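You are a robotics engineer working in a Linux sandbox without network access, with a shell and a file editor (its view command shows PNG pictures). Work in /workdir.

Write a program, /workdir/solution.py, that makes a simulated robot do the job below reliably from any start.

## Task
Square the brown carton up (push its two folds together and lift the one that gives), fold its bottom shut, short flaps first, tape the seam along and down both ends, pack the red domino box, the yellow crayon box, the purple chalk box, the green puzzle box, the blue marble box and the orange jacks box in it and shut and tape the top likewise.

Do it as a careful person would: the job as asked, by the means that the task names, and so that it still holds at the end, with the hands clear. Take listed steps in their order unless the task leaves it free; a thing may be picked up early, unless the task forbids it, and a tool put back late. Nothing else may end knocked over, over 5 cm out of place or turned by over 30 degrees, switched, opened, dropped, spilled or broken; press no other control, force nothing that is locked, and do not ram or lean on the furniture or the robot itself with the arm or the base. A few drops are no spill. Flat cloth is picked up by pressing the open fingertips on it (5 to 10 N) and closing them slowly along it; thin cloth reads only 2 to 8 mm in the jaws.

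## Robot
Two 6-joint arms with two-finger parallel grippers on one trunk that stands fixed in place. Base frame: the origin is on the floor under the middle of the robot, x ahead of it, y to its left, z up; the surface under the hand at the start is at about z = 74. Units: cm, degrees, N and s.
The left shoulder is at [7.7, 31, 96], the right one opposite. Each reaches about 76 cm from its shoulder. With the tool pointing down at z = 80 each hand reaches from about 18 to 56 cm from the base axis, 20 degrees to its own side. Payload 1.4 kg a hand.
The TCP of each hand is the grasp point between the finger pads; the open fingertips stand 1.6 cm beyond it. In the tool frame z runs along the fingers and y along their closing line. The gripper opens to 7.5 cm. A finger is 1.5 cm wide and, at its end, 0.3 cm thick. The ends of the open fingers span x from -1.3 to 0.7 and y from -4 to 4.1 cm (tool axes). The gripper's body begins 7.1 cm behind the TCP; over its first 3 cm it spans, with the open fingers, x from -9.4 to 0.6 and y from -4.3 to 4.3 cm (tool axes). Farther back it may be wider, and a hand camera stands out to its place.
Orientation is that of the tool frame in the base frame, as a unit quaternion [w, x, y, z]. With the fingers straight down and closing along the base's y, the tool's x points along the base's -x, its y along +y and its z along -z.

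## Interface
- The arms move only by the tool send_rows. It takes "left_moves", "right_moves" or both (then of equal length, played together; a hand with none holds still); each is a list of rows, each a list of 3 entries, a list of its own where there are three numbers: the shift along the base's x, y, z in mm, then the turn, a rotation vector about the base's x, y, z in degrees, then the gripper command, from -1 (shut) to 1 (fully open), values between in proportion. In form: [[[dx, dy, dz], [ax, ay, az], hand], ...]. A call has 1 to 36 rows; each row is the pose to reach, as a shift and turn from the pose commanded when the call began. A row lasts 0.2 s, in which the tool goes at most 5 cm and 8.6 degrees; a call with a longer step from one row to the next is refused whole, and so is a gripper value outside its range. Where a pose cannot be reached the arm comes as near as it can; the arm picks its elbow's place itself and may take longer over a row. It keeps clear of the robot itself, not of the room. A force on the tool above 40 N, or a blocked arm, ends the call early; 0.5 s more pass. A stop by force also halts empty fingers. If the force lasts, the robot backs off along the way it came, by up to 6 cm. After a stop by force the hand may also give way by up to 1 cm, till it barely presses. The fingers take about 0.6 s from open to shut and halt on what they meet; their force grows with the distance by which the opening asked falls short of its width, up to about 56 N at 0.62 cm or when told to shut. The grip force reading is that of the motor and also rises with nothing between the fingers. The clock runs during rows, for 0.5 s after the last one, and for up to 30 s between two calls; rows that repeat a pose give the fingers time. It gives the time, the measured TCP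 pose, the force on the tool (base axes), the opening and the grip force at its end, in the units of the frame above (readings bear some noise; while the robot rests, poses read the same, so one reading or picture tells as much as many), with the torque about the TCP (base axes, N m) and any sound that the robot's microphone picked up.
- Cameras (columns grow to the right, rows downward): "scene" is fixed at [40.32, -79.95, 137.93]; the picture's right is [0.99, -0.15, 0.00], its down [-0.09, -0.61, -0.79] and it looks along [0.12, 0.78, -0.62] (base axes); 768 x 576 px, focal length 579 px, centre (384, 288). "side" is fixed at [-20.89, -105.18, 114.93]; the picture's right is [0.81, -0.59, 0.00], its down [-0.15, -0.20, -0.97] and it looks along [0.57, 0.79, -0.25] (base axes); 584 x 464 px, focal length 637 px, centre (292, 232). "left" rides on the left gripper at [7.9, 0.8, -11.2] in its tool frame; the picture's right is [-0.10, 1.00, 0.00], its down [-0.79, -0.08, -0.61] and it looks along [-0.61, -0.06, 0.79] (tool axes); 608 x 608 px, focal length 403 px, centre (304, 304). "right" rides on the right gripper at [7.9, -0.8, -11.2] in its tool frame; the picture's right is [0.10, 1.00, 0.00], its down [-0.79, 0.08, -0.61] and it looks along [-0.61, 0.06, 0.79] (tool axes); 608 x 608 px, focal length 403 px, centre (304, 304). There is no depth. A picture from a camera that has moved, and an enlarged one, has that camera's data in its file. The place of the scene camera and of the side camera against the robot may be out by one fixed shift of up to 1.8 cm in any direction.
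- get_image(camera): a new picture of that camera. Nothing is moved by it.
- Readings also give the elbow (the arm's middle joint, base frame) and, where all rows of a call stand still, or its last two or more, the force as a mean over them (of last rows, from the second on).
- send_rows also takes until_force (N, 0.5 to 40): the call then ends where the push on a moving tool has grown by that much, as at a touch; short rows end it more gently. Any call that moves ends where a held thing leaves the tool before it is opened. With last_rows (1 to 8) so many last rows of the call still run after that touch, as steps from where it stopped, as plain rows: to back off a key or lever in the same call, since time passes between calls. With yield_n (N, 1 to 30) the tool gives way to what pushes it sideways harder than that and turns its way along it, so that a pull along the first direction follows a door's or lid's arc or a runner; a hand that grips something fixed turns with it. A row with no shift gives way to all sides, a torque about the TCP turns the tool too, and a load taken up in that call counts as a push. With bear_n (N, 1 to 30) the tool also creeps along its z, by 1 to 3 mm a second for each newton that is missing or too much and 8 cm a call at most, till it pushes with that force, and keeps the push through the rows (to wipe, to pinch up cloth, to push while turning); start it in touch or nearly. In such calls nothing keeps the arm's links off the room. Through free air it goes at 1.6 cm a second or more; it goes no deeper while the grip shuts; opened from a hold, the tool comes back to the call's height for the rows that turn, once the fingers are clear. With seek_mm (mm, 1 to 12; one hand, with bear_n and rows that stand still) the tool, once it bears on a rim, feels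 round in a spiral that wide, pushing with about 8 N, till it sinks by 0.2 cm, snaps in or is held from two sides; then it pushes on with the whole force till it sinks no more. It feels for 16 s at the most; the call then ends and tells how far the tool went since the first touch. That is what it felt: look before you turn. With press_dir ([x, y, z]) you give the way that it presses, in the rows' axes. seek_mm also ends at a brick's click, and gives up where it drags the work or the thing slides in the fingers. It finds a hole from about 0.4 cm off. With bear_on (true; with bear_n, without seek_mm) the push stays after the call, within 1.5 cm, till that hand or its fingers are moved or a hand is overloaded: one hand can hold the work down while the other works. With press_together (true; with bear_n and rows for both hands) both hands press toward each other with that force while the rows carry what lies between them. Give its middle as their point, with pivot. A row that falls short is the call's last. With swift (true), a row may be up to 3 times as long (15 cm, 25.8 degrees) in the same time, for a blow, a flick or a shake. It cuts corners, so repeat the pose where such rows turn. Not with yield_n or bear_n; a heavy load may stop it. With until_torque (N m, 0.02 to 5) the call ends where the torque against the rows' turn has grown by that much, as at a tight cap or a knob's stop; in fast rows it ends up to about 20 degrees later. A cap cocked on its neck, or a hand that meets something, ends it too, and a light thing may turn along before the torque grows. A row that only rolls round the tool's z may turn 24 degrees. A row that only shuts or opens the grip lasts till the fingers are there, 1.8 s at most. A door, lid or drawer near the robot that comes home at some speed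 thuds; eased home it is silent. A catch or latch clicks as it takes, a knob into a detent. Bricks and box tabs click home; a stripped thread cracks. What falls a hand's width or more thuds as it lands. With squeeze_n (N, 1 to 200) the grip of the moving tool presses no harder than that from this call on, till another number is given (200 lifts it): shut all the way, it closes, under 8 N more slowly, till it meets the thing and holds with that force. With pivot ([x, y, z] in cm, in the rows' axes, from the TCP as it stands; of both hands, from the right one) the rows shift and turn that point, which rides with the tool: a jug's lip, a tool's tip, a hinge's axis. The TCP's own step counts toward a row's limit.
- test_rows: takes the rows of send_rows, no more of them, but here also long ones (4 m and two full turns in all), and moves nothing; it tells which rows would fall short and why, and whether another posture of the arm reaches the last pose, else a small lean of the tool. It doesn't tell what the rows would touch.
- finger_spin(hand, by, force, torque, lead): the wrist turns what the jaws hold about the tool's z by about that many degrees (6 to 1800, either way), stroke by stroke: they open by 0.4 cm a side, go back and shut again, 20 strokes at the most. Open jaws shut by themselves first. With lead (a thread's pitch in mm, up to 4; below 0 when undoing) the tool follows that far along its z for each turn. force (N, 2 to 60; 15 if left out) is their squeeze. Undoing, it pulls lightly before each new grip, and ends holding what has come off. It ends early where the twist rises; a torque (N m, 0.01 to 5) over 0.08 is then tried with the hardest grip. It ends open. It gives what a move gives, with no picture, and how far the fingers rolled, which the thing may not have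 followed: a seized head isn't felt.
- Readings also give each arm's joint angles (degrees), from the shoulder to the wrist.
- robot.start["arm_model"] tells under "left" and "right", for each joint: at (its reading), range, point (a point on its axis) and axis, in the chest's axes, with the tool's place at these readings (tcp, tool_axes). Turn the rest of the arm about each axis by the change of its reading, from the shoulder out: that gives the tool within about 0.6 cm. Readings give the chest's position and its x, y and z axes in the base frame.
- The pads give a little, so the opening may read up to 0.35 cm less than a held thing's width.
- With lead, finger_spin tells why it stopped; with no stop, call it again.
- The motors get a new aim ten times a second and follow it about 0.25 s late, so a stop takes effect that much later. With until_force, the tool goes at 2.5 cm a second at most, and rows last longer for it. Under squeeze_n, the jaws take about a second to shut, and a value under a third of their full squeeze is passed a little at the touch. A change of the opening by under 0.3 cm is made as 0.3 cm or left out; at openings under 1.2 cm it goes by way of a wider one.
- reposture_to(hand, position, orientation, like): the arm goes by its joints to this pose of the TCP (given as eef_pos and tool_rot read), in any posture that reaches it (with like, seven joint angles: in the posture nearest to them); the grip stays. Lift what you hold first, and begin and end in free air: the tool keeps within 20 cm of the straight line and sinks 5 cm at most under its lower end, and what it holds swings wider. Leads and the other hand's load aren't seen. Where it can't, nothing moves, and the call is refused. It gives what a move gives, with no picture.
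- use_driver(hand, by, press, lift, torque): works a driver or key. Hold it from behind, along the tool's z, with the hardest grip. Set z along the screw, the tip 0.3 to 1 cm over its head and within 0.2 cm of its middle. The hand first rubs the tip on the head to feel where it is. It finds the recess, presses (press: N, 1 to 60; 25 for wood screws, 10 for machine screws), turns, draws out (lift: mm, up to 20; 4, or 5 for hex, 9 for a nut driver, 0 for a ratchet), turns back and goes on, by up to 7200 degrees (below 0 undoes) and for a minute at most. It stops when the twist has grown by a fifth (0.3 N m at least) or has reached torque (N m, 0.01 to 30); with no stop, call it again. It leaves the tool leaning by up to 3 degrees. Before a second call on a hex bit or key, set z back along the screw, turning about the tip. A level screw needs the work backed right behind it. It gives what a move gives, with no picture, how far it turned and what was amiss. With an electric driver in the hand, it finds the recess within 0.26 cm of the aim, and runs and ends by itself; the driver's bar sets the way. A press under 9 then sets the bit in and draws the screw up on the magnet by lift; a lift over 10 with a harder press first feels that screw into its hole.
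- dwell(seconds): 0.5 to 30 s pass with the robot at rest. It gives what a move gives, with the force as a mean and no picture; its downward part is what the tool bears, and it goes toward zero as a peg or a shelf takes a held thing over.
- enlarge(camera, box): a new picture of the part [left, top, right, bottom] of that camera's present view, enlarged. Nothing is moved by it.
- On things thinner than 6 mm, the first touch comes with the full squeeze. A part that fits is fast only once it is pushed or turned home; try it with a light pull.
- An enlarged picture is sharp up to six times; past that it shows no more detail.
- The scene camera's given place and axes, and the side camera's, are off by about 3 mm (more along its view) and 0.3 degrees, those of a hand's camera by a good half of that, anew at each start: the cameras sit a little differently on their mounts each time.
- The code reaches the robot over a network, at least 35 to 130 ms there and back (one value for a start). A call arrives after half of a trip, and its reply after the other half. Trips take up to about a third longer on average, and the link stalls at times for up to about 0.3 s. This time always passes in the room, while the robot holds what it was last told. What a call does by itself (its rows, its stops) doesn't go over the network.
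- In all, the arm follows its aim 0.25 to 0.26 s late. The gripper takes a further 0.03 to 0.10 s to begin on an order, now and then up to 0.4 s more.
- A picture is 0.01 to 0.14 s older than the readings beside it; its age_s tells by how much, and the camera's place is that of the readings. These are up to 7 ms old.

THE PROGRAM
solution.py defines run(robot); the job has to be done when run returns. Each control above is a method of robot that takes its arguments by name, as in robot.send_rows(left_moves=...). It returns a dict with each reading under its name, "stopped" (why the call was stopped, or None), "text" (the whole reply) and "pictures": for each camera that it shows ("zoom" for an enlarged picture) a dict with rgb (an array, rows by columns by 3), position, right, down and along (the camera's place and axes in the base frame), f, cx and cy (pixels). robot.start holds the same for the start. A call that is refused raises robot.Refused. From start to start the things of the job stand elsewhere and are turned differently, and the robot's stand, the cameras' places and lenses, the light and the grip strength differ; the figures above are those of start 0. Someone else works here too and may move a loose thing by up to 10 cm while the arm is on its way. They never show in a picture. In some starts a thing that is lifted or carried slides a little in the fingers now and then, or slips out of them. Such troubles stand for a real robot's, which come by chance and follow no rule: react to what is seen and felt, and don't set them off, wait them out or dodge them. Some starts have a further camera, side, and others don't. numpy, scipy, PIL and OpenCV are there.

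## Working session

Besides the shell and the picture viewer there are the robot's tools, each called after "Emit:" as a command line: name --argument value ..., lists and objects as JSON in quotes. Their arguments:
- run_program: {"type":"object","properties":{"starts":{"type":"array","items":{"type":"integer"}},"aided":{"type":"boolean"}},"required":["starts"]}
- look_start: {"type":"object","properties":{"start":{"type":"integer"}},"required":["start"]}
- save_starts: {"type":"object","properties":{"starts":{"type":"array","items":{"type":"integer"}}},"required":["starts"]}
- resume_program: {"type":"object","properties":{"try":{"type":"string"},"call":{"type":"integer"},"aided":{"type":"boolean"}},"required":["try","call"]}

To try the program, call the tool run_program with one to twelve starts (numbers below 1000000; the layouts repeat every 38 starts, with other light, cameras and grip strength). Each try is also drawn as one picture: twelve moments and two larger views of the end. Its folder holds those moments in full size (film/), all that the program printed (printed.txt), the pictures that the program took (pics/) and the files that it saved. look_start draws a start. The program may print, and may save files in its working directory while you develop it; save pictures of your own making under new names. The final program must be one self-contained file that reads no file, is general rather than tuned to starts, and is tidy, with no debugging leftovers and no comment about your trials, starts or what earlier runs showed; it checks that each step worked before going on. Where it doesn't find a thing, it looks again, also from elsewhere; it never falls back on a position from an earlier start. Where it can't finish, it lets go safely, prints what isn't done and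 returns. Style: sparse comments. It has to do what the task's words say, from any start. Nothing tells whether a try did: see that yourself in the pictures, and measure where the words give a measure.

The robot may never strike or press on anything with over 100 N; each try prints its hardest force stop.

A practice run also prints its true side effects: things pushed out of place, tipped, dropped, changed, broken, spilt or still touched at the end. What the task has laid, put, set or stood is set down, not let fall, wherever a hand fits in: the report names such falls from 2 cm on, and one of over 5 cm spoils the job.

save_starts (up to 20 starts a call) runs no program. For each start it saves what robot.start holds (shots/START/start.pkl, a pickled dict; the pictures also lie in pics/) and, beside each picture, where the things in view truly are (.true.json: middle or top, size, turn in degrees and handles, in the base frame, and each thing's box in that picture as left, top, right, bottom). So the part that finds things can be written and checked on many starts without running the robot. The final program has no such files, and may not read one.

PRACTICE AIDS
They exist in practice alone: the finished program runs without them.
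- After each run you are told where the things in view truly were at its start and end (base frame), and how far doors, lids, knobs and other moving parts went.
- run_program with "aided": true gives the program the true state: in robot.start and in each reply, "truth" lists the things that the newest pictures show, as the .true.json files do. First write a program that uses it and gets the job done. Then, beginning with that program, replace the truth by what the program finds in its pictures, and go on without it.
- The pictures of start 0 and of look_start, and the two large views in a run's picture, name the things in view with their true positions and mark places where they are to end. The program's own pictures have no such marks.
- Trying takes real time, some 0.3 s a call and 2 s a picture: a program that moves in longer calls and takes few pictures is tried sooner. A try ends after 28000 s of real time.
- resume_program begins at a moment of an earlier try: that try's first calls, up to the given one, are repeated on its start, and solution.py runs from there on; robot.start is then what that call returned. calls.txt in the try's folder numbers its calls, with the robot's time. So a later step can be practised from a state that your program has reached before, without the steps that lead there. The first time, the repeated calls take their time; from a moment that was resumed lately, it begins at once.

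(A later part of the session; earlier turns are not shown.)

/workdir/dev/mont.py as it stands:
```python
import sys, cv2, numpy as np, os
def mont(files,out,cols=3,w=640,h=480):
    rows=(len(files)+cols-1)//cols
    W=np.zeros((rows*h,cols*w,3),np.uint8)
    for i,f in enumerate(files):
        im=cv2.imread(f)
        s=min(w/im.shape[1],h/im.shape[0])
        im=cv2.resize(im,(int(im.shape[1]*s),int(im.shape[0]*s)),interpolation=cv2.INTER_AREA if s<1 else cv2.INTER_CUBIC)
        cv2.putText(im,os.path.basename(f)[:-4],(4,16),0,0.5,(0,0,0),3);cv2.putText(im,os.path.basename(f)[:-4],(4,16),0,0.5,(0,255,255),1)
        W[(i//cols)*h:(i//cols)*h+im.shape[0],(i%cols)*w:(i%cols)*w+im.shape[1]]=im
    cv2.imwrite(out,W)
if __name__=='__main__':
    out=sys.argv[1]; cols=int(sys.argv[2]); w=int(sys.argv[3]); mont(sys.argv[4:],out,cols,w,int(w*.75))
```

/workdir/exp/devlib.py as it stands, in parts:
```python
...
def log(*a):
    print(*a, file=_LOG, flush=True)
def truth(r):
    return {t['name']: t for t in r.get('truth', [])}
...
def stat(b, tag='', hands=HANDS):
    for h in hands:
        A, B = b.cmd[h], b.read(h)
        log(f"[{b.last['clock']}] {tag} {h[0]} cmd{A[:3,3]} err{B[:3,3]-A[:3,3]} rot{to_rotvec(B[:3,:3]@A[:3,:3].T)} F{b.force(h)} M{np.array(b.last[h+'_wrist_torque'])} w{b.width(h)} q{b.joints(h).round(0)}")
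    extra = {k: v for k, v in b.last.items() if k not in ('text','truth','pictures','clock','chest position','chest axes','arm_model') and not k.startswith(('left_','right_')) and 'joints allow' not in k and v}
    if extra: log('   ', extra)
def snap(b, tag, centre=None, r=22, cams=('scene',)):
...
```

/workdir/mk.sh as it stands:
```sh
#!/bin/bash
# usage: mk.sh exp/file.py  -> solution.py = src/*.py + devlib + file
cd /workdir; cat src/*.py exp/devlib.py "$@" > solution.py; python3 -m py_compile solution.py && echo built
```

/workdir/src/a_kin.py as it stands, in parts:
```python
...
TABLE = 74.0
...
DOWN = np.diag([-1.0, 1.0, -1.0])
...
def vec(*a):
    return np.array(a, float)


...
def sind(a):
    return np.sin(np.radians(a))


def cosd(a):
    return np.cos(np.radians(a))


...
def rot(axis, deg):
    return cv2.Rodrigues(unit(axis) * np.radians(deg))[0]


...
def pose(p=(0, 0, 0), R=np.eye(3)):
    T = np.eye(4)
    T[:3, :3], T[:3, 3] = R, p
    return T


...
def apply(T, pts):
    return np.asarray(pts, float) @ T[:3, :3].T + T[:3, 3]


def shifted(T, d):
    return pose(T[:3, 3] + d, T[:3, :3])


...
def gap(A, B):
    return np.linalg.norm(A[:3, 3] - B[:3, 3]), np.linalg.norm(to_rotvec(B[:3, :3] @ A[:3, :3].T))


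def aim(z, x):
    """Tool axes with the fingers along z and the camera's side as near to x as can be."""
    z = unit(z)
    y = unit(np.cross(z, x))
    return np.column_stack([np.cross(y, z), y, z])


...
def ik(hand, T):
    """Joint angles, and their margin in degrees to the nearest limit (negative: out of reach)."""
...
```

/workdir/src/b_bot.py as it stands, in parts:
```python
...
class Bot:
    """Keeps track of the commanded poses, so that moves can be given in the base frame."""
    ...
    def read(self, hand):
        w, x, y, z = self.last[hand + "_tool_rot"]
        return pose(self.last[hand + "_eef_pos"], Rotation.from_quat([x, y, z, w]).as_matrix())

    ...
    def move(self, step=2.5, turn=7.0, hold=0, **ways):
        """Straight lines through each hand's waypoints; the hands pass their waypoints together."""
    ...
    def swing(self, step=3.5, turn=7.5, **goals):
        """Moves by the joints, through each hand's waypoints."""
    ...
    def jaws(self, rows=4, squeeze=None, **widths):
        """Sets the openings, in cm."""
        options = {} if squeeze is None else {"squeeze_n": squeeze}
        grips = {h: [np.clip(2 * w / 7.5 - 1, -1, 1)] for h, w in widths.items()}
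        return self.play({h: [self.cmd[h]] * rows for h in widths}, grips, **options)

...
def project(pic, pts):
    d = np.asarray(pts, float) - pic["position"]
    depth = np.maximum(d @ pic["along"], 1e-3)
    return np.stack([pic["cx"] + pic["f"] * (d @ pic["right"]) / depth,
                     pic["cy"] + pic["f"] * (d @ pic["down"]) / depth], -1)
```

Emit:
run_program --starts '[5]'

```text
start 5: the program ran to its end; ended at 0 s after 0 calls; force stops 0; side effects: none; picture: runs/006_start5/film.png
truly, at the start (base frame, cm): brown carton middle [41.2, -17.2, 74.2], turned -67.0 degrees; red domino box middle [31.1, 5.1, 75.7], turned -51.0 degrees; brown carton inside top [37.6, -18.8, 81.8], turned -67.0 degrees; yellow crayon box middle [43.5, 5.3, 75.1], turned -160.0 degrees; purple chalk box middle [55.7, 5.8, 75.3], turned 83.0 degrees; green puzzle box middle [45.8, 17.6, 75.8], turned 27.0 degrees; blue marble box middle [38.2, 28.6, 75.8], turned 54.0 degrees; orange jacks box middle [65.9, 18.5, 75.5], turned 80.0 degrees; brown carton left bottom flap middle [32.5, -17.1, 74.8], turned to 0.0 degrees (shut 90.0, open 0.0); brown carton left wall middle [39.9, -14.0, 74.8], turned to 2.0 degrees (shut 90.0, open 0.0); brown carton front bottom flap middle [33.5, -20.5, 74.2], turned to 0.0 degrees (shut 90.0, open 0.0); brown carton left top flap middle [47.2, -10.9, 74.8], turned to 0.0 degrees (shut 90.0, open 0.0); brown carton front top flap middle [49.0, -14.0, 74.2], turned to 0.0 degrees (shut 90.0, open 0.0); brown carton back bottom flap middle [39.3, -34.3, 75.1], turned to 0.0 degrees (shut 90.0, open 0.0); brown carton back wall middle [47.0, -31.1, 75.1], turned to 178.0 degrees (shut 90.0, open 0.0); brown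 carton right bottom flap middle [41.0, -37.4, 74.4], turned to -0.0 degrees (shut 90.0, open 0.0)
truly, at the end (base frame, cm): brown carton middle [41.2, -17.2, 74.2], turned -67.0 degrees; red domino box middle [31.1, 5.1, 75.7], turned -51.0 degrees; brown carton inside top [37.6, -18.8, 81.8], turned -67.0 degrees; yellow crayon box middle [43.5, 5.3, 75.1], turned -160.0 degrees; purple chalk box middle [55.7, 5.8, 75.3], turned 83.0 degrees; green puzzle box middle [45.8, 17.6, 75.8], turned 27.0 degrees; blue marble box middle [38.2, 28.6, 75.8], turned 54.0 degrees; orange jacks box middle [65.9, 18.5, 75.5], turned 80.0 degrees; brown carton left bottom flap middle [32.5, -17.1, 74.8], turned to 0.0 degrees (shut 90.0, open 0.0); brown carton left wall middle [39.9, -14.0, 74.8], turned to 2.0 degrees (shut 90.0, open 0.0); brown carton front bottom flap middle [33.5, -20.5, 74.2], turned to 0.0 degrees (shut 90.0, open 0.0); brown carton left top flap middle [47.2, -10.9, 74.8], turned to 0.0 degrees (shut 90.0, open 0.0); brown carton front top flap middle [49.0, -14.0, 74.2], turned to 0.0 degrees (shut 90.0, open 0.0); brown carton back bottom flap middle [39.3, -34.3, 75.1], turned to 0.0 degrees (shut 90.0, open 0.0); brown carton back wall middle [47.0, -31.1, 75.1], turned to 178.0 degrees (shut 90.0, open 0.0); brown carton right bottom flap middle [41.0, -37.4, 74.4], turned to -0.0 degrees (shut 90.0, open 0.0)
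truly, parts that move: brown carton left bottom flap turns from 90 (shut) to 0 (open) degrees: 0 at the start, 0 to 0 on the way, 0 at the end; brown carton left wall turns from 90 (shut) to 0 (open) degrees: 2 at the start, 2 to 2 on the way, 2 at the end; brown carton front bottom flap turns from 90 (shut) to 0 (open) degrees: 0 at the start, 0 to 0 on the way, 0 at the end; brown carton left top flap turns from 90 (shut) to 0 (open) degrees: 0 at the start, 0 to 0 on the way, 0 at the end; brown carton front top flap turns from 90 (shut) to 0 (open) degrees: 0 at the start, 0 to 0 on the way, 0 at the end; brown carton back bottom flap turns from 90 (shut) to 0 (open) degrees: 0 at the start, 0 to 0 on the way, 0 at the end; brown carton back wall turns from 90 (shut) to 0 (open) degrees: 178 at the start, 178 to 178 on the way, 178 at the end; brown carton right bottom flap turns from 90 (shut) to 0 (open) degrees: -0 at the start, -0 to -0 on the way, -0 at the end
```

```bash
cd /workdir; cat runs/006_start5/log.txt; cat > dev/L.py <<'E'
import glob as _g
exec(''.join(open(f).read() for f in sorted(_g.glob('/workdir/src/*.py'))))
np.set_printoptions(precision=2, suppress=True, linewidth=200)
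import pickle, json, glob, os, sys
E
python3 - <<'E'
exec(open('dev/L.py').read())
for pitch in (-30,-15,0,15,30,45,60,90):
    s=''
    for z in (75,80,85,90,95,100,105,110,115):
        rs=[r for r in np.arange(5,80,1.) if ik('right',pose((6+r,-30,z),rot(Y,-pitch)@DOWN))[1]>1]
        s+=f' z{z}:'+(f'{rs[0]:.0f}-{rs[-1]:.0f}' if rs else '-')
    print(pitch,s)
E
```

```text
(array([-28.74,   5.79,  93.84,  80.5 ,  90.72, -28.16]), np.float64(7.496300463903907)) [-28.8   5.7  93.9  80.4  90.7 -28.1]
(array([20.31, 19.53, 87.8 , 72.43, 89.35, 19.97]), np.float64(15.570493126175393)) [20.3 19.5 87.8 72.4 89.3 20. ]
(array([-32.24,  64.55,  13.76, 101.69,  90.  , -32.24]), np.float64(-28.164648278961494))
(array([-27.67,  71.04,  13.76,  95.2 ,  90.  , -27.67]), np.float64(-62.50032570864634))
(array([-26.4 ,  75.27,  13.76,  90.97,  90.  , -26.4 ]), np.float64(-70.8963610383083))
(array([-22.26,  76.07,  13.76,  90.17,  90.  , -82.26]), np.float64(-42.337576335158474))
(array([-34.07,  75.77,  13.76,  90.47,  90.  ,  45.93]), np.float64(-59.614670861673346))
-30  z75:5-35 z80:5-34 z85:5-31 z90:5-26 z95:5-14 z100:- z105:- z110:- z115:-
-15  z75:5-42 z80:5-41 z85:5-39 z90:5-36 z95:5-29 z100:- z105:- z110:- z115:-
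0  z75:7-48 z80:5-48 z85:5-46 z90:5-45 z95:5-41 z100:11-34 z105:- z110:- z115:-
15  z75:13-54 z80:8-54 z85:5-53 z90:5-51 z95:5-49 z100:7-46 z105:13-40 z110:- z115:-
30  z75:19-61 z80:16-60 z85:7-59 z90:5-58 z95:5-56 z100:6-53 z105:8-49 z110:13-45 z115:23-35
45  z75:25-66 z80:24-66 z85:14-66 z90:12-64 z95:9-63 z100:9-60 z105:9-57 z110:9-53 z115:11-48
60  z75:33-71 z80:30-71 z85:29-71 z90:19-70 z95:16-69 z100:13-67 z105:13-65 z110:13-62 z115:13-57
90  z75:59-74 z80:57-75 z85:54-76 z90:48-77 z95:35-76 z100:30-76 z105:22-75 z110:19-73 z115:17-71
```

```bash
cd /workdir; cat > exp/e1.py <<'E'
def run(robot):
    b=Bot(robot)
    for p,yaw,pitch,spin in [((40,-50,92),-30,0,0),((48,-53,88),-30,10,0),((56,-56,86),-27,30,0),((50,-50,86),-25,20,80),((50,-58,86),-33,25,-90)]:
        T=pose(p,rot(Z,yaw)@rot(Y,-pitch)@rot(Z,spin)@DOWN)
        log(ik('right',T))
        if ik('right',T)[1]<0: continue
        log(b.swing(right=T)); stat(b,'',['right'])
        snap(b,'g',cams=('right',))
        snap(b,'g',centre=p+vec(0,0,3),r=18,cams=('scene','side'))
E
./mk.sh exp/e1.py
```

```text
built
```

Emit:
run_program --starts '[5]'

```text
start 5: the program ran to its end; ended at 15 s after 22 calls; force stops 0; side effects: none; picture: runs/007_start5/film.png
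truly, at the start (base frame, cm): brown carton middle [41.2, -17.2, 74.2], turned -67.0 degrees; red domino box middle [31.1, 5.1, 75.7], turned -51.0 degrees; brown carton inside top [37.6, -18.8, 81.8], turned -67.0 degrees; yellow crayon box middle [43.5, 5.3, 75.1], turned -160.0 degrees; purple chalk box middle [55.7, 5.8, 75.3], turned 83.0 degrees; green puzzle box middle [45.8, 17.6, 75.8], turned 27.0 degrees; blue marble box middle [38.2, 28.6, 75.8], turned 54.0 degrees; orange jacks box middle [65.9, 18.5, 75.5], turned 80.0 degrees; brown carton left bottom flap middle [32.5, -17.1, 74.8], turned to 0.0 degrees (shut 90.0, open 0.0); brown carton left wall middle [39.9, -14.0, 74.8], turned to 2.0 degrees (shut 90.0, open 0.0); brown carton front bottom flap middle [33.5, -20.5, 74.2], turned to 0.0 degrees (shut 90.0, open 0.0); brown carton left top flap middle [47.2, -10.9, 74.8], turned to 0.0 degrees (shut 90.0, open 0.0); brown carton front top flap middle [49.0, -14.0, 74.2], turned to 0.0 degrees (shut 90.0, open 0.0); brown carton back bottom flap middle [39.3, -34.3, 75.1], turned to 0.0 degrees (shut 90.0, open 0.0); brown carton back wall middle [47.0, -31.1, 75.1], turned to 178.0 degrees (shut 90.0, open 0.0); brown carton right bottom flap middle [41.0, -37.4, 74.4], turned to -0.0 degrees (shut 90.0, open 0.0)
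truly, at the end (base frame, cm): red domino box middle [31.1, 5.1, 75.7], turned -51.0 degrees; brown carton inside top [37.6, -18.8, 81.8], turned -67.0 degrees; yellow crayon box middle [43.5, 5.3, 75.1], turned -160.0 degrees; purple chalk box middle [55.7, 5.8, 75.3], turned 83.0 degrees; green puzzle box middle [45.8, 17.6, 75.8], turned 27.0 degrees; blue marble box middle [38.2, 28.6, 75.8], turned 54.0 degrees; orange jacks box middle [65.9, 18.5, 75.5], turned 80.0 degrees; red tape gun middle [46.5, -49.6, 76.9], turned 14.0 degrees; brown carton right bottom flap middle [41.0, -37.4, 74.4], turned to -0.0 degrees (shut 90.0, open 0.0); brown carton back bottom flap middle [39.3, -34.3, 75.1], turned to 0.0 degrees (shut 90.0, open 0.0); brown carton back wall middle [47.0, -31.1, 75.1], turned to 178.0 degrees (shut 90.0, open 0.0); brown carton back top flap middle [54.7, -27.8, 75.1], turned to 0.0 degrees (shut 90.0, open 0.0); pink gift tray middle [45.0, 62.8, 76.5], turned -90.0 degrees; brown carton front bottom flap middle [33.5, -20.5, 74.2], turned to 0.0 degrees (shut 90.0, open 0.0); brown carton front top flap middle [49.0, -14.0, 74.2], turned to 0.0 degrees (shut 90.0, open 0.0); brown carton left bottom flap middle [32.5, -17.1, 74.8], turned to 0.0 degrees (shut 90.0, open 0.0)
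truly, parts that move: brown carton left bottom flap turns from 90 (shut) to 0 (open) degrees: 0 at the start, 0 to 0 on the way, 0 at the end; brown carton left wall turns from 90 (shut) to 0 (open) degrees: 2 at the start, 2 to 2 on the way, 2 at the end; brown carton front bottom flap turns from 90 (shut) to 0 (open) degrees: 0 at the start, 0 to 0 on the way, 0 at the end; brown carton left top flap turns from 90 (shut) to 0 (open) degrees: 0 at the start, 0 to 0 on the way, 0 at the end; brown carton front top flap turns from 90 (shut) to 0 (open) degrees: 0 at the start, 0 to 0 on the way, 0 at the end; brown carton back bottom flap turns from 90 (shut) to 0 (open) degrees: 0 at the start, 0 to 0 on the way, 0 at the end; brown carton back wall turns from 90 (shut) to 0 (open) degrees: 178 at the start, 178 to 178 on the way, 178 at the end; brown carton right bottom flap turns from 90 (shut) to 0 (open) degrees: -0 at the start, -0 to -0 on the way, -0 at the end
```

```bash
cd /workdir; d=$(ls -d runs/* | tail -1); cat $d/log.txt; python3 dev/mont.py pics/a.png 5 440 $(ls $d/s*right.png) $(ls $d/s*scene.png) $(ls $d/s*side.png)
```

```text
(array([-30.42,  39.03,  65.81,  75.16,  90.  ,  -0.42]), np.float64(12.842519395199574))
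None
[2.8]  r cmd[ 40. -50.  92.] err[-0.07  0.24  0.41] rot[-0.7 -0.4 -0.6] F[-5.9  3.3 -1.7] M[ 0.03 -0.07 -0.07] w7.5 q[-30.  38.  67.  75.  90.   0.]
(array([-28.74,  52.07,  51.24,  66.7 ,  90.22,   1.24]), np.float64(14.011408881197568))
None
[4.4]  r cmd[ 48. -53.  88.] err[-1.12  0.07  0.7 ] rot[0.29 0.9  0.21] F[-7.2  2.8 -1.3] M[0.   0.1  0.01] w7.5 q[-29.  50.  53.  68.  90.   0.]
(array([-27.52,  53.03,  57.26,  39.71,  89.74,  -0.45]), np.float64(19.640021386704248))
None
[6.1]  r cmd[ 56. -56.  86.] err[-0.86  0.16  1.12] rot[ 0.62  0.83 -0.94] F[ 0.5 -0.5  1.2] M[ 0.01  0.05 -0.04] w7.5 q[-28.  51.  58.  42.  90.   0.]
(array([-18.68,  35.67,  88.02,  36.42,  92.16, -74.06]), np.float64(43.94152691870876))
None
[9.3]  r cmd[ 50. -50.  86.] err[-0.35 -0.04 -0.98] rot[ 2.25  0.98 -2.58] F[ 6.5 -2.  -0.7] M[0.06 0.   0.  ] w7.5 q[-19.  37.  87.  38.  91. -72.]
(array([-37.96,  38.78,  85.39,  30.91,  87.9 ,  85.5 ]), np.float64(32.50029441372706))
None
[15.0]  r cmd[ 50. -58.  86.] err[-0.54  0.55  0.16] rot[-1.02  1.17  2.21] F[-3.8  3.8  0. ] M[-0.01  0.06  0.02] w7.5 q[-38.  38.  86.  31.  89.  83.]
```

View /workdir/pics/a.png

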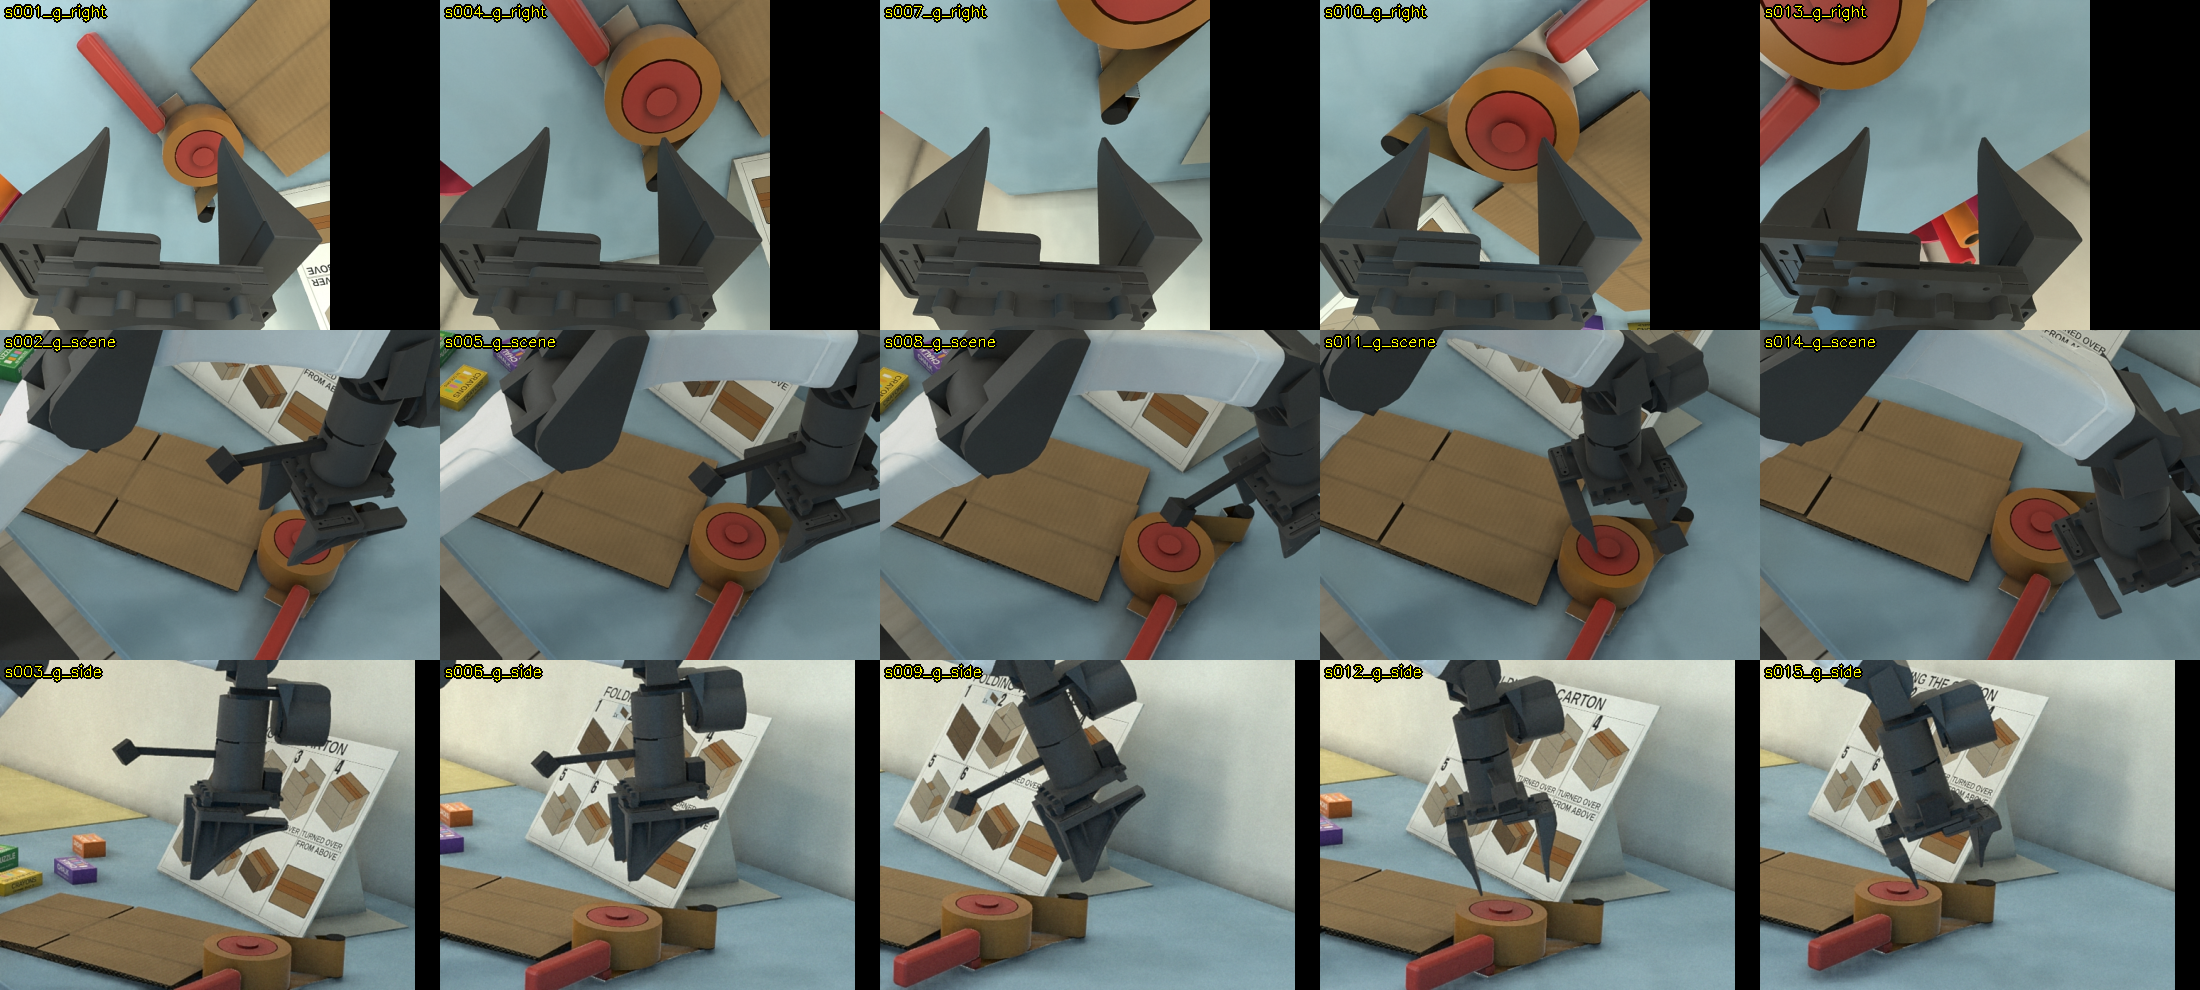

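```bash
cd /workdir; cat >> dev/L.py <<'E'
def load(f):
    d=pickle.load(open(f[:-4]+'.pkl','rb')); p=d['pic']; p['rgb']=cv2.imread(f)[...,::-1].copy(); d['T']={t['name']:t for t in d['truth'] or []}
    return p,d
def loadj(f):
    p={k:(np.array(v) if isinstance(v,list) else v) for k,v in json.load(open(f[:-4]+'.json')).items()}; p['rgb']=cv2.imread(f)[...,::-1].copy(); return p
def warp(p,T,xr,yr,s=30,grid=True):
    xs=np.arange(xr[0],xr[1],1/s); ys=np.arange(yr[1],yr[0],-1/s)
    U,V=np.meshgrid(xs,ys)
    uv=project(p,apply(T,np.stack([U,V,0*U],-1)))
    im=cv2.remap(p['rgb'],uv[...,0].astype(np.float32)-.5,uv[...,1].astype(np.float32)-.5,cv2.INTER_CUBIC)
    if grid:
        for x in range(int(np.ceil(xr[0])),int(xr[1])+1):
            for y in range(int(np.ceil(yr[0])),int(yr[1])+1):
                c=(int((x-xr[0])*s),int((yr[1]-y)*s))
                cv2.circle(im,c,2 if x%5==0 and y%5==0 else 1,(255,255,255) if x%5==0 and y%5==0 else (0,255,0),-1)
                if x%5==0 and y%5==0: cv2.putText(im,f'{x},{y}',(c[0]+3,c[1]-3),0,0.35,(255,255,255),1)
    return im
def save(name,im): cv2.imwrite('/workdir/pics/'+name+'.png',np.ascontiguousarray(im[...,::-1]))
E
python3 - <<'E'
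exec(open('dev/L.py').read())
p1=loadj('runs/005_start5/pics/002_zoom.png'); p2=loadj('runs/005_start5/pics/003_zoom.png')
p3,_=load('runs/007_start5/s001_g_right.png')
p4,_=load('runs/007_start5/s010_g_right.png')
p5,_=load('runs/007_start5/s007_g_right.png')
G=lambda z:pose((46.5,-49.6,z),rot(Z,14))
a=[warp(p1,G(z),(-18,17),(-9,10),26) for z in (79.5,74.3)]
b=[warp(p3,G(z),(-18,17),(-9,10),26) for z in (79.5,74.3)]
c=[warp(p4,G(79.5),(-18,17),(-9,10),26),warp(p5,G(79.5),(-18,17),(-9,10),26)]
save('a',np.vstack([np.hstack(a),np.hstack(b),np.hstack(c)]))
E
```

```text
(no output)
```

View /workdir/pics/a.png

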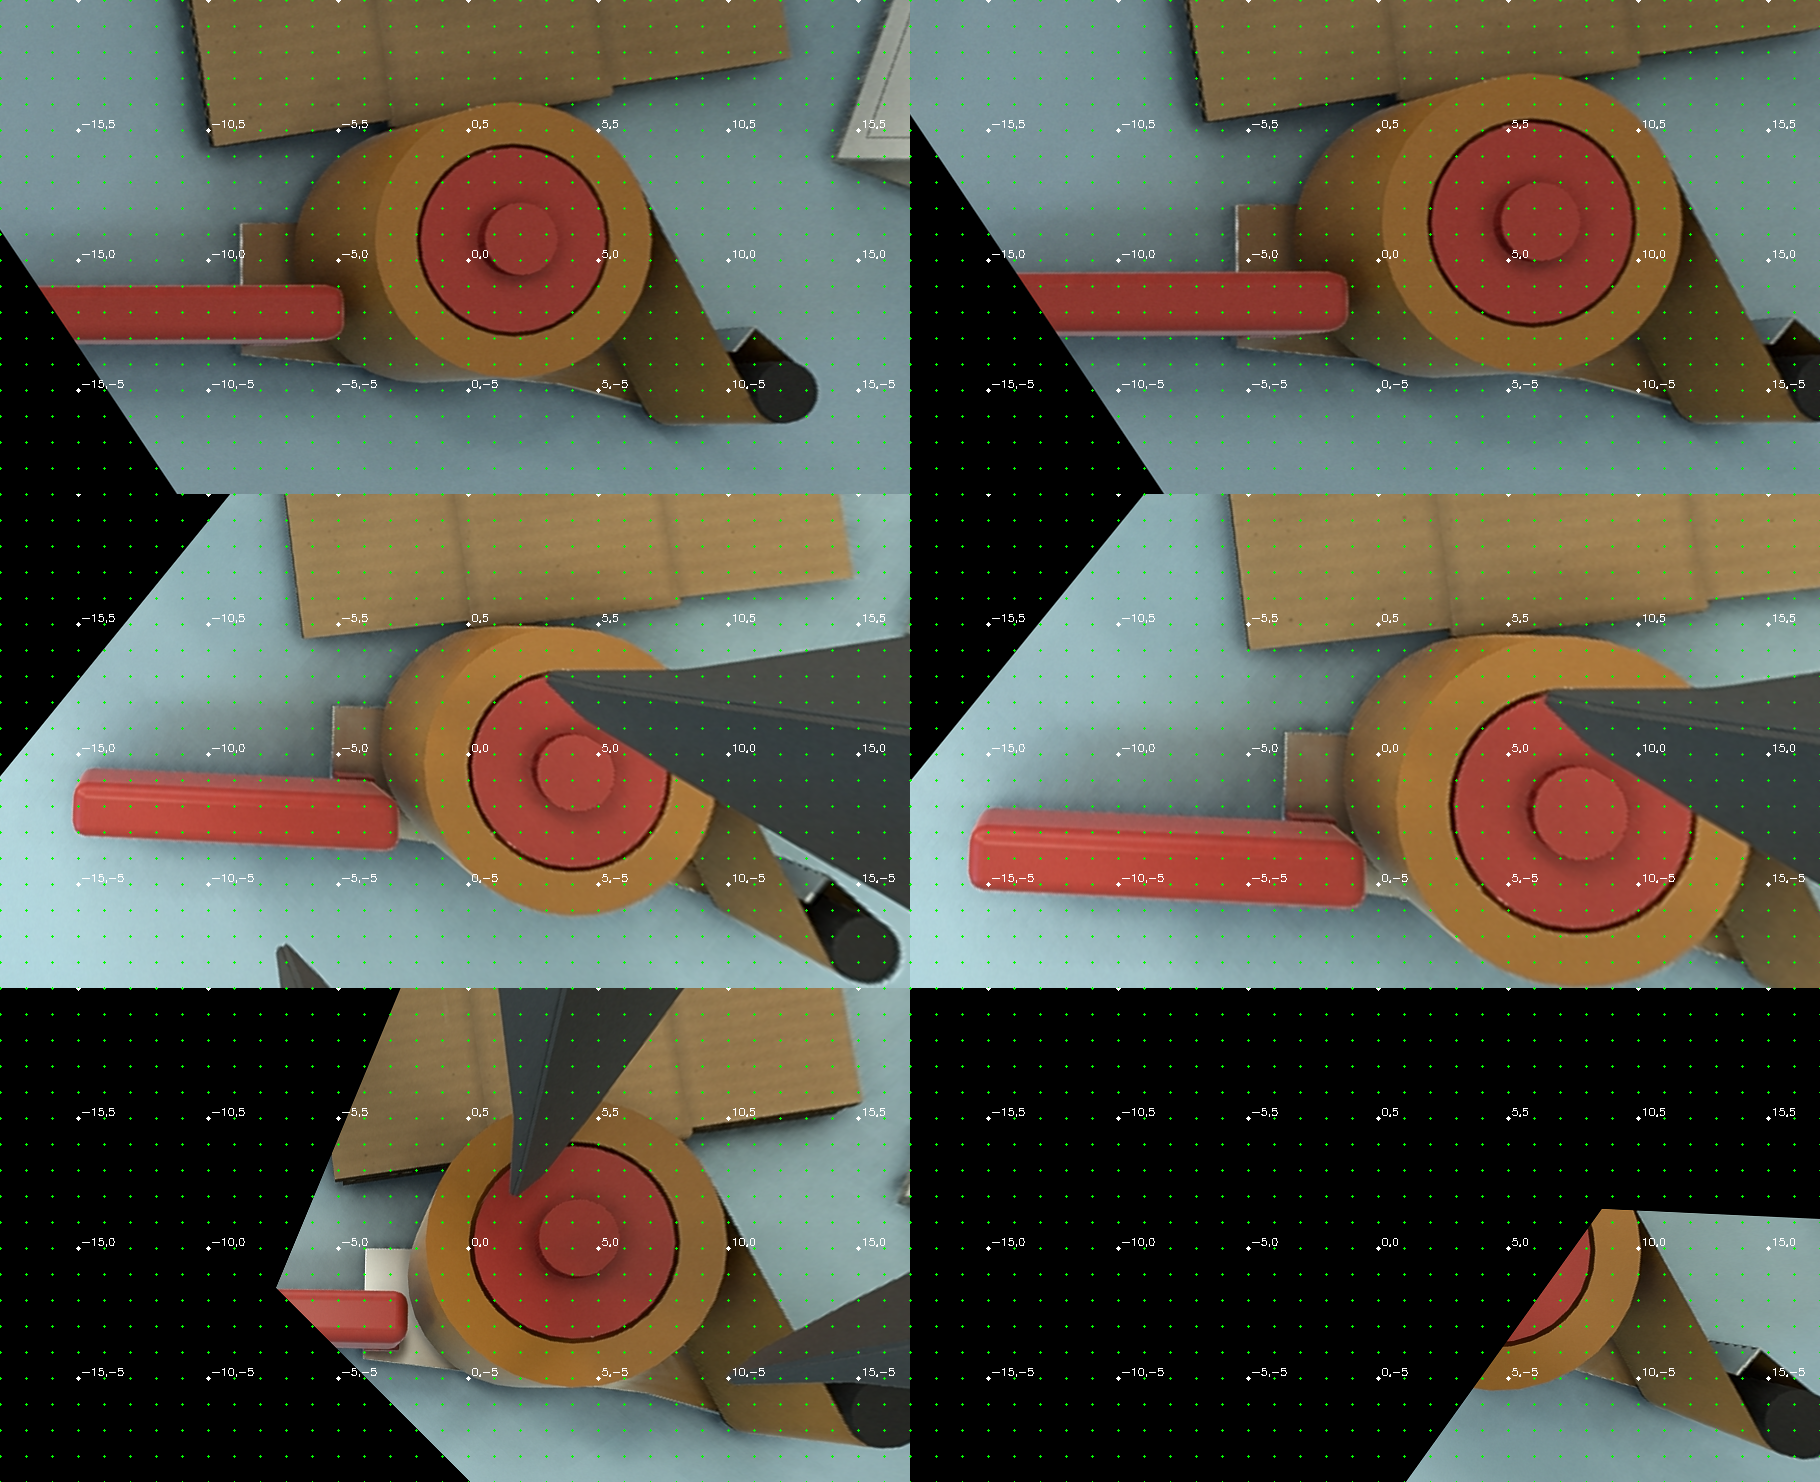

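```bash
cd /workdir; cat >> exp/devlib.py <<'E'
def settle(b, n=3, tol=0.2, **goals):
    for i in range(n):
        todo = {}
        for h, T in goals.items():
            M = b.read(h); d, a = gap(T, M)
            if d > tol or a > 1.0:
                todo[h] = pose(b.cmd[h][:3,3] + T[:3,3]-M[:3,3], T[:3,:3]@M[:3,:3].T@b.cmd[h][:3,:3])
        if not todo: break
        b.move(**todo)
def tipat(p, R, ahead=1.6):
    return pose(np.asarray(p,float) - R[:,2]*ahead, R)
E
cat > exp/e2.py <<'E'
def run(robot):
    b=Bot(robot); T=truth(robot.start); c=T['brown carton']
    C=pose((*c['centre'][:2],TABLE),rot(Z,c['yaw'])); u,v=C[:3,0],C[:3,1]
    P=lambda a,bb,z: apply(C,(a,bb,z))
    RL=aim(-Z*cosd(38)+u*sind(38), -v)
    RR=aim(-Z*cosd(25)-u*sind(25), -v)
    b.jaws(left=0,right=0)
    L=tipat(P(-13,0,6),RL); R=tipat(P(28.5,0,6),RR)
    log(ik('left',L),ik('right',R))
    log(b.swing(left=L,right=R)); stat(b,'above')
    settle(b,left=L,right=R); stat(b,'settled')
    snap(b,'above',P(7,0,5),cams=('scene','side','left','right'))
    for k in range(8):
        b.move(left=shifted(b.cmd['left'],-Z*(4 if k==0 else .4)),right=shifted(b.cmd['right'],-Z*(4 if k==0 else .4)),hold=2); stat(b,'down')
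    snap(b,'down',P(7,0,5),cams=('scene','side'))
E
./mk.sh exp/e2.py
```

```text
built
```

Emit:
run_program --starts '[8]' --aided true

```text
start 8: the program ran to its end; ended at 20 s after 21 calls; force stops 0; side effects: none; picture: runs/008_start8/film.png
truly, at the start (base frame, cm): brown carton middle [43.2, -19.4, 74.2], turned -92.0 degrees; red domino box middle [41.5, 15.8, 75.7], turned -13.0 degrees; brown carton inside top [39.2, -19.3, 81.8], turned -92.0 degrees; yellow crayon box middle [42.1, 4.5, 75.1], turned 111.0 degrees; purple chalk box middle [69.0, 16.5, 75.3], turned -173.0 degrees; green puzzle box middle [57.2, 28.9, 75.8], turned 40.0 degrees; blue marble box middle [37.2, 27.4, 75.8], turned -57.0 degrees; orange jacks box middle [59.5, 2.6, 75.5], turned -144.0 degrees; brown carton left bottom flap middle [35.3, -15.7, 74.8], turned to 0.0 degrees (shut 90.0, open 0.0); brown carton front bottom flap middle [34.8, -19.1, 74.2], turned to 0.0 degrees (shut 90.0, open 0.0); brown carton left wall middle [43.3, -15.9, 74.8], turned to 2.0 degrees (shut 90.0, open 0.0); brown carton back bottom flap middle [34.3, -34.1, 75.1], turned to 0.0 degrees (shut 90.0, open 0.0); brown carton back wall middle [42.7, -34.4, 75.1], turned to 178.0 degrees (shut 90.0, open 0.0); brown carton left top flap middle [51.3, -16.2, 74.8], turned to 0.0 degrees (shut 90.0, open 0.0); brown carton front top flap middle [51.6, -19.7, 74.2], turned to 0.0 degrees (shut 90.0, open 0.0); brown carton right bottom flap middle [34.6, -37.7, 74.4], turned to -0.0 degrees (shut 90.0, open 0.0)
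truly, at the end (base frame, cm): brown carton middle [43.2, -19.4, 74.2], turned -92.0 degrees; red domino box middle [41.5, 15.8, 75.7], turned -13.0 degrees; brown carton inside top [39.2, -19.3, 81.8], turned -92.0 degrees; yellow crayon box middle [42.1, 4.5, 75.1], turned 111.0 degrees; purple chalk box middle [69.0, 16.5, 75.3], turned -173.0 degrees; green puzzle box middle [57.2, 28.9, 75.8], turned 40.0 degrees; blue marble box middle [37.2, 27.4, 75.8], turned -57.0 degrees; orange jacks box middle [59.5, 2.6, 75.5], turned -144.0 degrees; brown carton right wall middle [42.6, -37.9, 74.4], turned to 2.0 degrees (shut 90.0, open 0.0); brown carton left wall middle [43.3, -15.9, 74.8], turned to 2.0 degrees (shut 90.0, open 0.0); brown carton left top flap middle [51.3, -16.2, 74.8], turned to 0.0 degrees (shut 90.0, open 0.0); brown carton right bottom flap middle [34.6, -37.7, 74.4], turned to -0.0 degrees (shut 90.0, open 0.0); brown carton left bottom flap middle [35.3, -15.7, 74.8], turned to 0.0 degrees (shut 90.0, open 0.0); brown carton back wall middle [42.7, -34.4, 75.1], turned to 178.0 degrees (shut 90.0, open 0.0); red tape gun middle [53.3, -58.1, 76.9], turned -13.0 degrees; brown carton back top flap middle [51.1, -34.7, 75.1], turned to 0.0 degrees (shut 90.0, open 0.0)
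truly, parts that move: brown carton left bottom flap turns from 90 (shut) to 0 (open) degrees: 0 at the start, 0 to 0 on the way, 0 at the end; brown carton front bottom flap turns from 90 (shut) to 0 (open) degrees: 0 at the start, 0 to 0 on the way, 0 at the end; brown carton left wall turns from 90 (shut) to 0 (open) degrees: 2 at the start, 2 to 2 on the way, 2 at the end; brown carton back bottom flap turns from 90 (shut) to 0 (open) degrees: 0 at the start, 0 to 0 on the way, 0 at the end; brown carton back wall turns from 90 (shut) to 0 (open) degrees: 178 at the start, 178 to 178 on the way, 178 at the end; brown carton left top flap turns from 90 (shut) to 0 (open) degrees: 0 at the start, 0 to 0 on the way, 0 at the end; brown carton front top flap turns from 90 (shut) to 0 (open) degrees: 0 at the start, 0 to 0 on the way, 0 at the end; brown carton right bottom flap turns from 90 (shut) to 0 (open) degrees: -0 at the start, -0 to -0 on the way, -0 at the end
```

```bash
cd /workdir; cat > v.sh <<'E'
#!/bin/bash
# usage: v.sh cols width [glob] [rundir]
cd /workdir; d=${4:-$(ls -d runs/* | tail -1)}; python3 dev/mont.py pics/a.png $1 $2 $(ls $d/s${3:-*}.png)
E
chmod +x v.sh; d=$(ls -d runs/* | tail -1); cat $d/log.txt; ./v.sh 3 560
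```

```text
(array([30.84, 54.95, 71.85, 32.55, 57.37, 34.95]), np.float64(36.53166151329263)) (array([-32.54,  60.21,  55.9 ,  77.22,  68.65, -33.06]), np.float64(10.777825709004105))
None
[6.5] above l cmd[43.69 -5.42 81.26] err[-0.4   0.89  0.23] rot[ 1.74 -0.49 -0.39] F[-5.9  2.9  1.7] M[ 0.12 -0.02  0.01] w0.0 q[31. 53. 74. 34. 59. 34.]
[6.5] above r cmd[ 42.18 -48.56  81.45] err[-0.01 -0.1   0.61] rot[-1.21 -0.07 -0.25] F[-6.5  4.3  0.6] M[-0.1   0.02 -0.03] w0.0 q[-32.  59.  57.  77.  70. -32.]
[9.2] settled l cmd[43.49 -5.48 80.46] err[ 0.4  -0.16  1.  ] rot[-0.29 -1.27  0.43] F[-4.4  3.3  1.1] M[-0.01 -0.03  0.07] w0.0 q[31. 55. 71. 32. 57. 35.]
[9.2] settled r cmd[ 42.19 -48.46  80.84] err[ 0.11 -0.1   0.58] rot[-1.26 -0.26 -0.06] F[-5.   3.7  0.4] M[-0.05  0.07 -0.01] w0.0 q[-32.  60.  56.  77.  69. -33.]
  TRUE above [43.2, -19.4, 74.2] yaw -92.0 tilt 0 lw=2.0 rw=2.0 ltf=0.0 rtf=-0.0 rbf=-0.0 lbf=0.0 bw=178.0
[11.4] down l cmd[43.49 -5.48 76.46] err[ 0.09 -0.06  0.74] rot[0.46 0.12 0.29] F[-4.   2.2  1.7] M[0.05 0.05 0.04] w0.0 q[31. 60. 71. 29. 57. 35.]
[11.4] down r cmd[ 42.19 -48.46  76.84] err[ 0.23 -0.29  0.81] rot[-1.26 -0.17  0.08] F[ 0.9 -0.1  1.9] M[-0.02  0.1  -0.05] w0.0 q[-32.  64.  57.  72.  69. -33.]
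[12.6] down l cmd[43.49 -5.48 76.06] err[ 0.29 -0.18  1.15] rot[ 0.19 -0.49  0.27] F[-3.5  0.7  2.3] M[0.05 0.06 0.04] w0.0 q[31. 60. 71. 28. 57. 35.]
[12.6] down r cmd[ 42.19 -48.46  76.44] err[ 0.35 -0.36  0.97] rot[-1.4  -0.5   0.01] F[0.1 0.3 1.9] M[ 0.    0.07 -0.05] w0.0 q[-32.  64.  57.  72.  69. -33.]
[13.8] down l cmd[43.49 -5.48 75.66] err[ 0.49 -0.3   1.37] rot[-0.18 -0.95  0.31] F[-1.6  0.9  1.9] M[0.09 0.01 0.05] w0.0 q[31. 61. 71. 27. 57. 35.]
[13.8] down r cmd[ 42.19 -48.46  76.04] err[ 0.35 -0.37  1.01] rot[-1.4  -0.5   0.01] F[-0.2  1.1  2.3] M[-0.03  0.09 -0.05] w0.0 q[-32.  65.  57.  71.  69. -33.]
[15.0] down l cmd[43.49 -5.48 75.26] err[ 0.44 -0.22  1.24] rot[-0.07 -0.84  0.27] F[-1.6 -0.1  3. ] M[0.06 0.03 0.08] w0.0 q[31. 61. 71. 27. 57. 35.]
[15.0] down r cmd[ 42.19 -48.46  75.64] err[ 0.36 -0.37  1.04] rot[-1.4  -0.39  0.03] F[-0.2  0.2  2.5] M[-0.01  0.08  0.  ] w0.0 q[-33.  65.  57.  71.  69. -33.]
[16.3] down l cmd[43.49 -5.48 74.86] err[ 0.41 -0.23  1.33] rot[ 0.08 -0.85  0.27] F[-1.2  0.5  1.7] M[0.09 0.02 0.05] w0.0 q[31. 62. 71. 26. 57. 35.]
[16.3] down r cmd[ 42.19 -48.46  75.24] err[ 0.36 -0.39  1.1 ] rot[-1.4  -0.39  0.03] F[-0.5  0.6  1.8] M[-0.04  0.08 -0.01] w0.0 q[-33.  66.  57.  70.  69. -33.]
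[17.5] down l cmd[43.49 -5.48 74.46] err[ 0.41 -0.19  1.41] rot[-0.03 -0.59  0.31] F[-2.3  1.3  3.1] M[0.12 0.01 0.06] w0.0 q[31. 62. 71. 26. 57. 35.]
[17.5] down r cmd[ 42.19 -48.46  74.84] err[ 0.44 -0.41  1.22] rot[-1.4  -0.61 -0.02] F[-0.3 -0.2  1.1] M[0.01 0.12 0.  ] w0.0 q[-32.  66.  57.  70.  69. -33.]
[18.7] down l cmd[43.49 -5.48 74.06] err[ 0.33 -0.25  1.74] rot[-0.53 -0.4   0.13] F[-6.3  2.6  5.9] M[0.07 0.05 0.08] w0.0 q[31. 62. 71. 26. 56. 35.]
[18.7] down r cmd[ 42.19 -48.46  74.44] err[ 0.41 -0.41  1.23] rot[-1.4  -0.5   0.01] F[ 0.5 -0.5  3.2] M[-0.01  0.14  0.01] w0.0 q[-32.  66.  57.  69.  69. -33.]
[19.9] down l cmd[43.49 -5.48 73.66] err[ 0.29 -0.29  2.12] rot[-0.78 -0.18  0.05] F[-3.9  2.7  6. ] M[0.11 0.   0.04] w0.0 q[31. 62. 71. 26. 56. 35.]
[19.9] down r cmd[ 42.19 -48.46  74.04] err[ 0.41 -0.43  1.61] rot[-1.4  -0.61 -0.02] F[ 0.9 -1.3  4.8] M[-0.05  0.07  0.  ] w0.0 q[-33.  66.  57.  69.  69. -33.]
  TRUE down [43.2, -19.4, 74.2] yaw -92.0 tilt 0 rw=2.0 lw=2.0 ltf=0.0 rbf=-0.0 lbf=0.0 bw=178.0 btf=0.0
```

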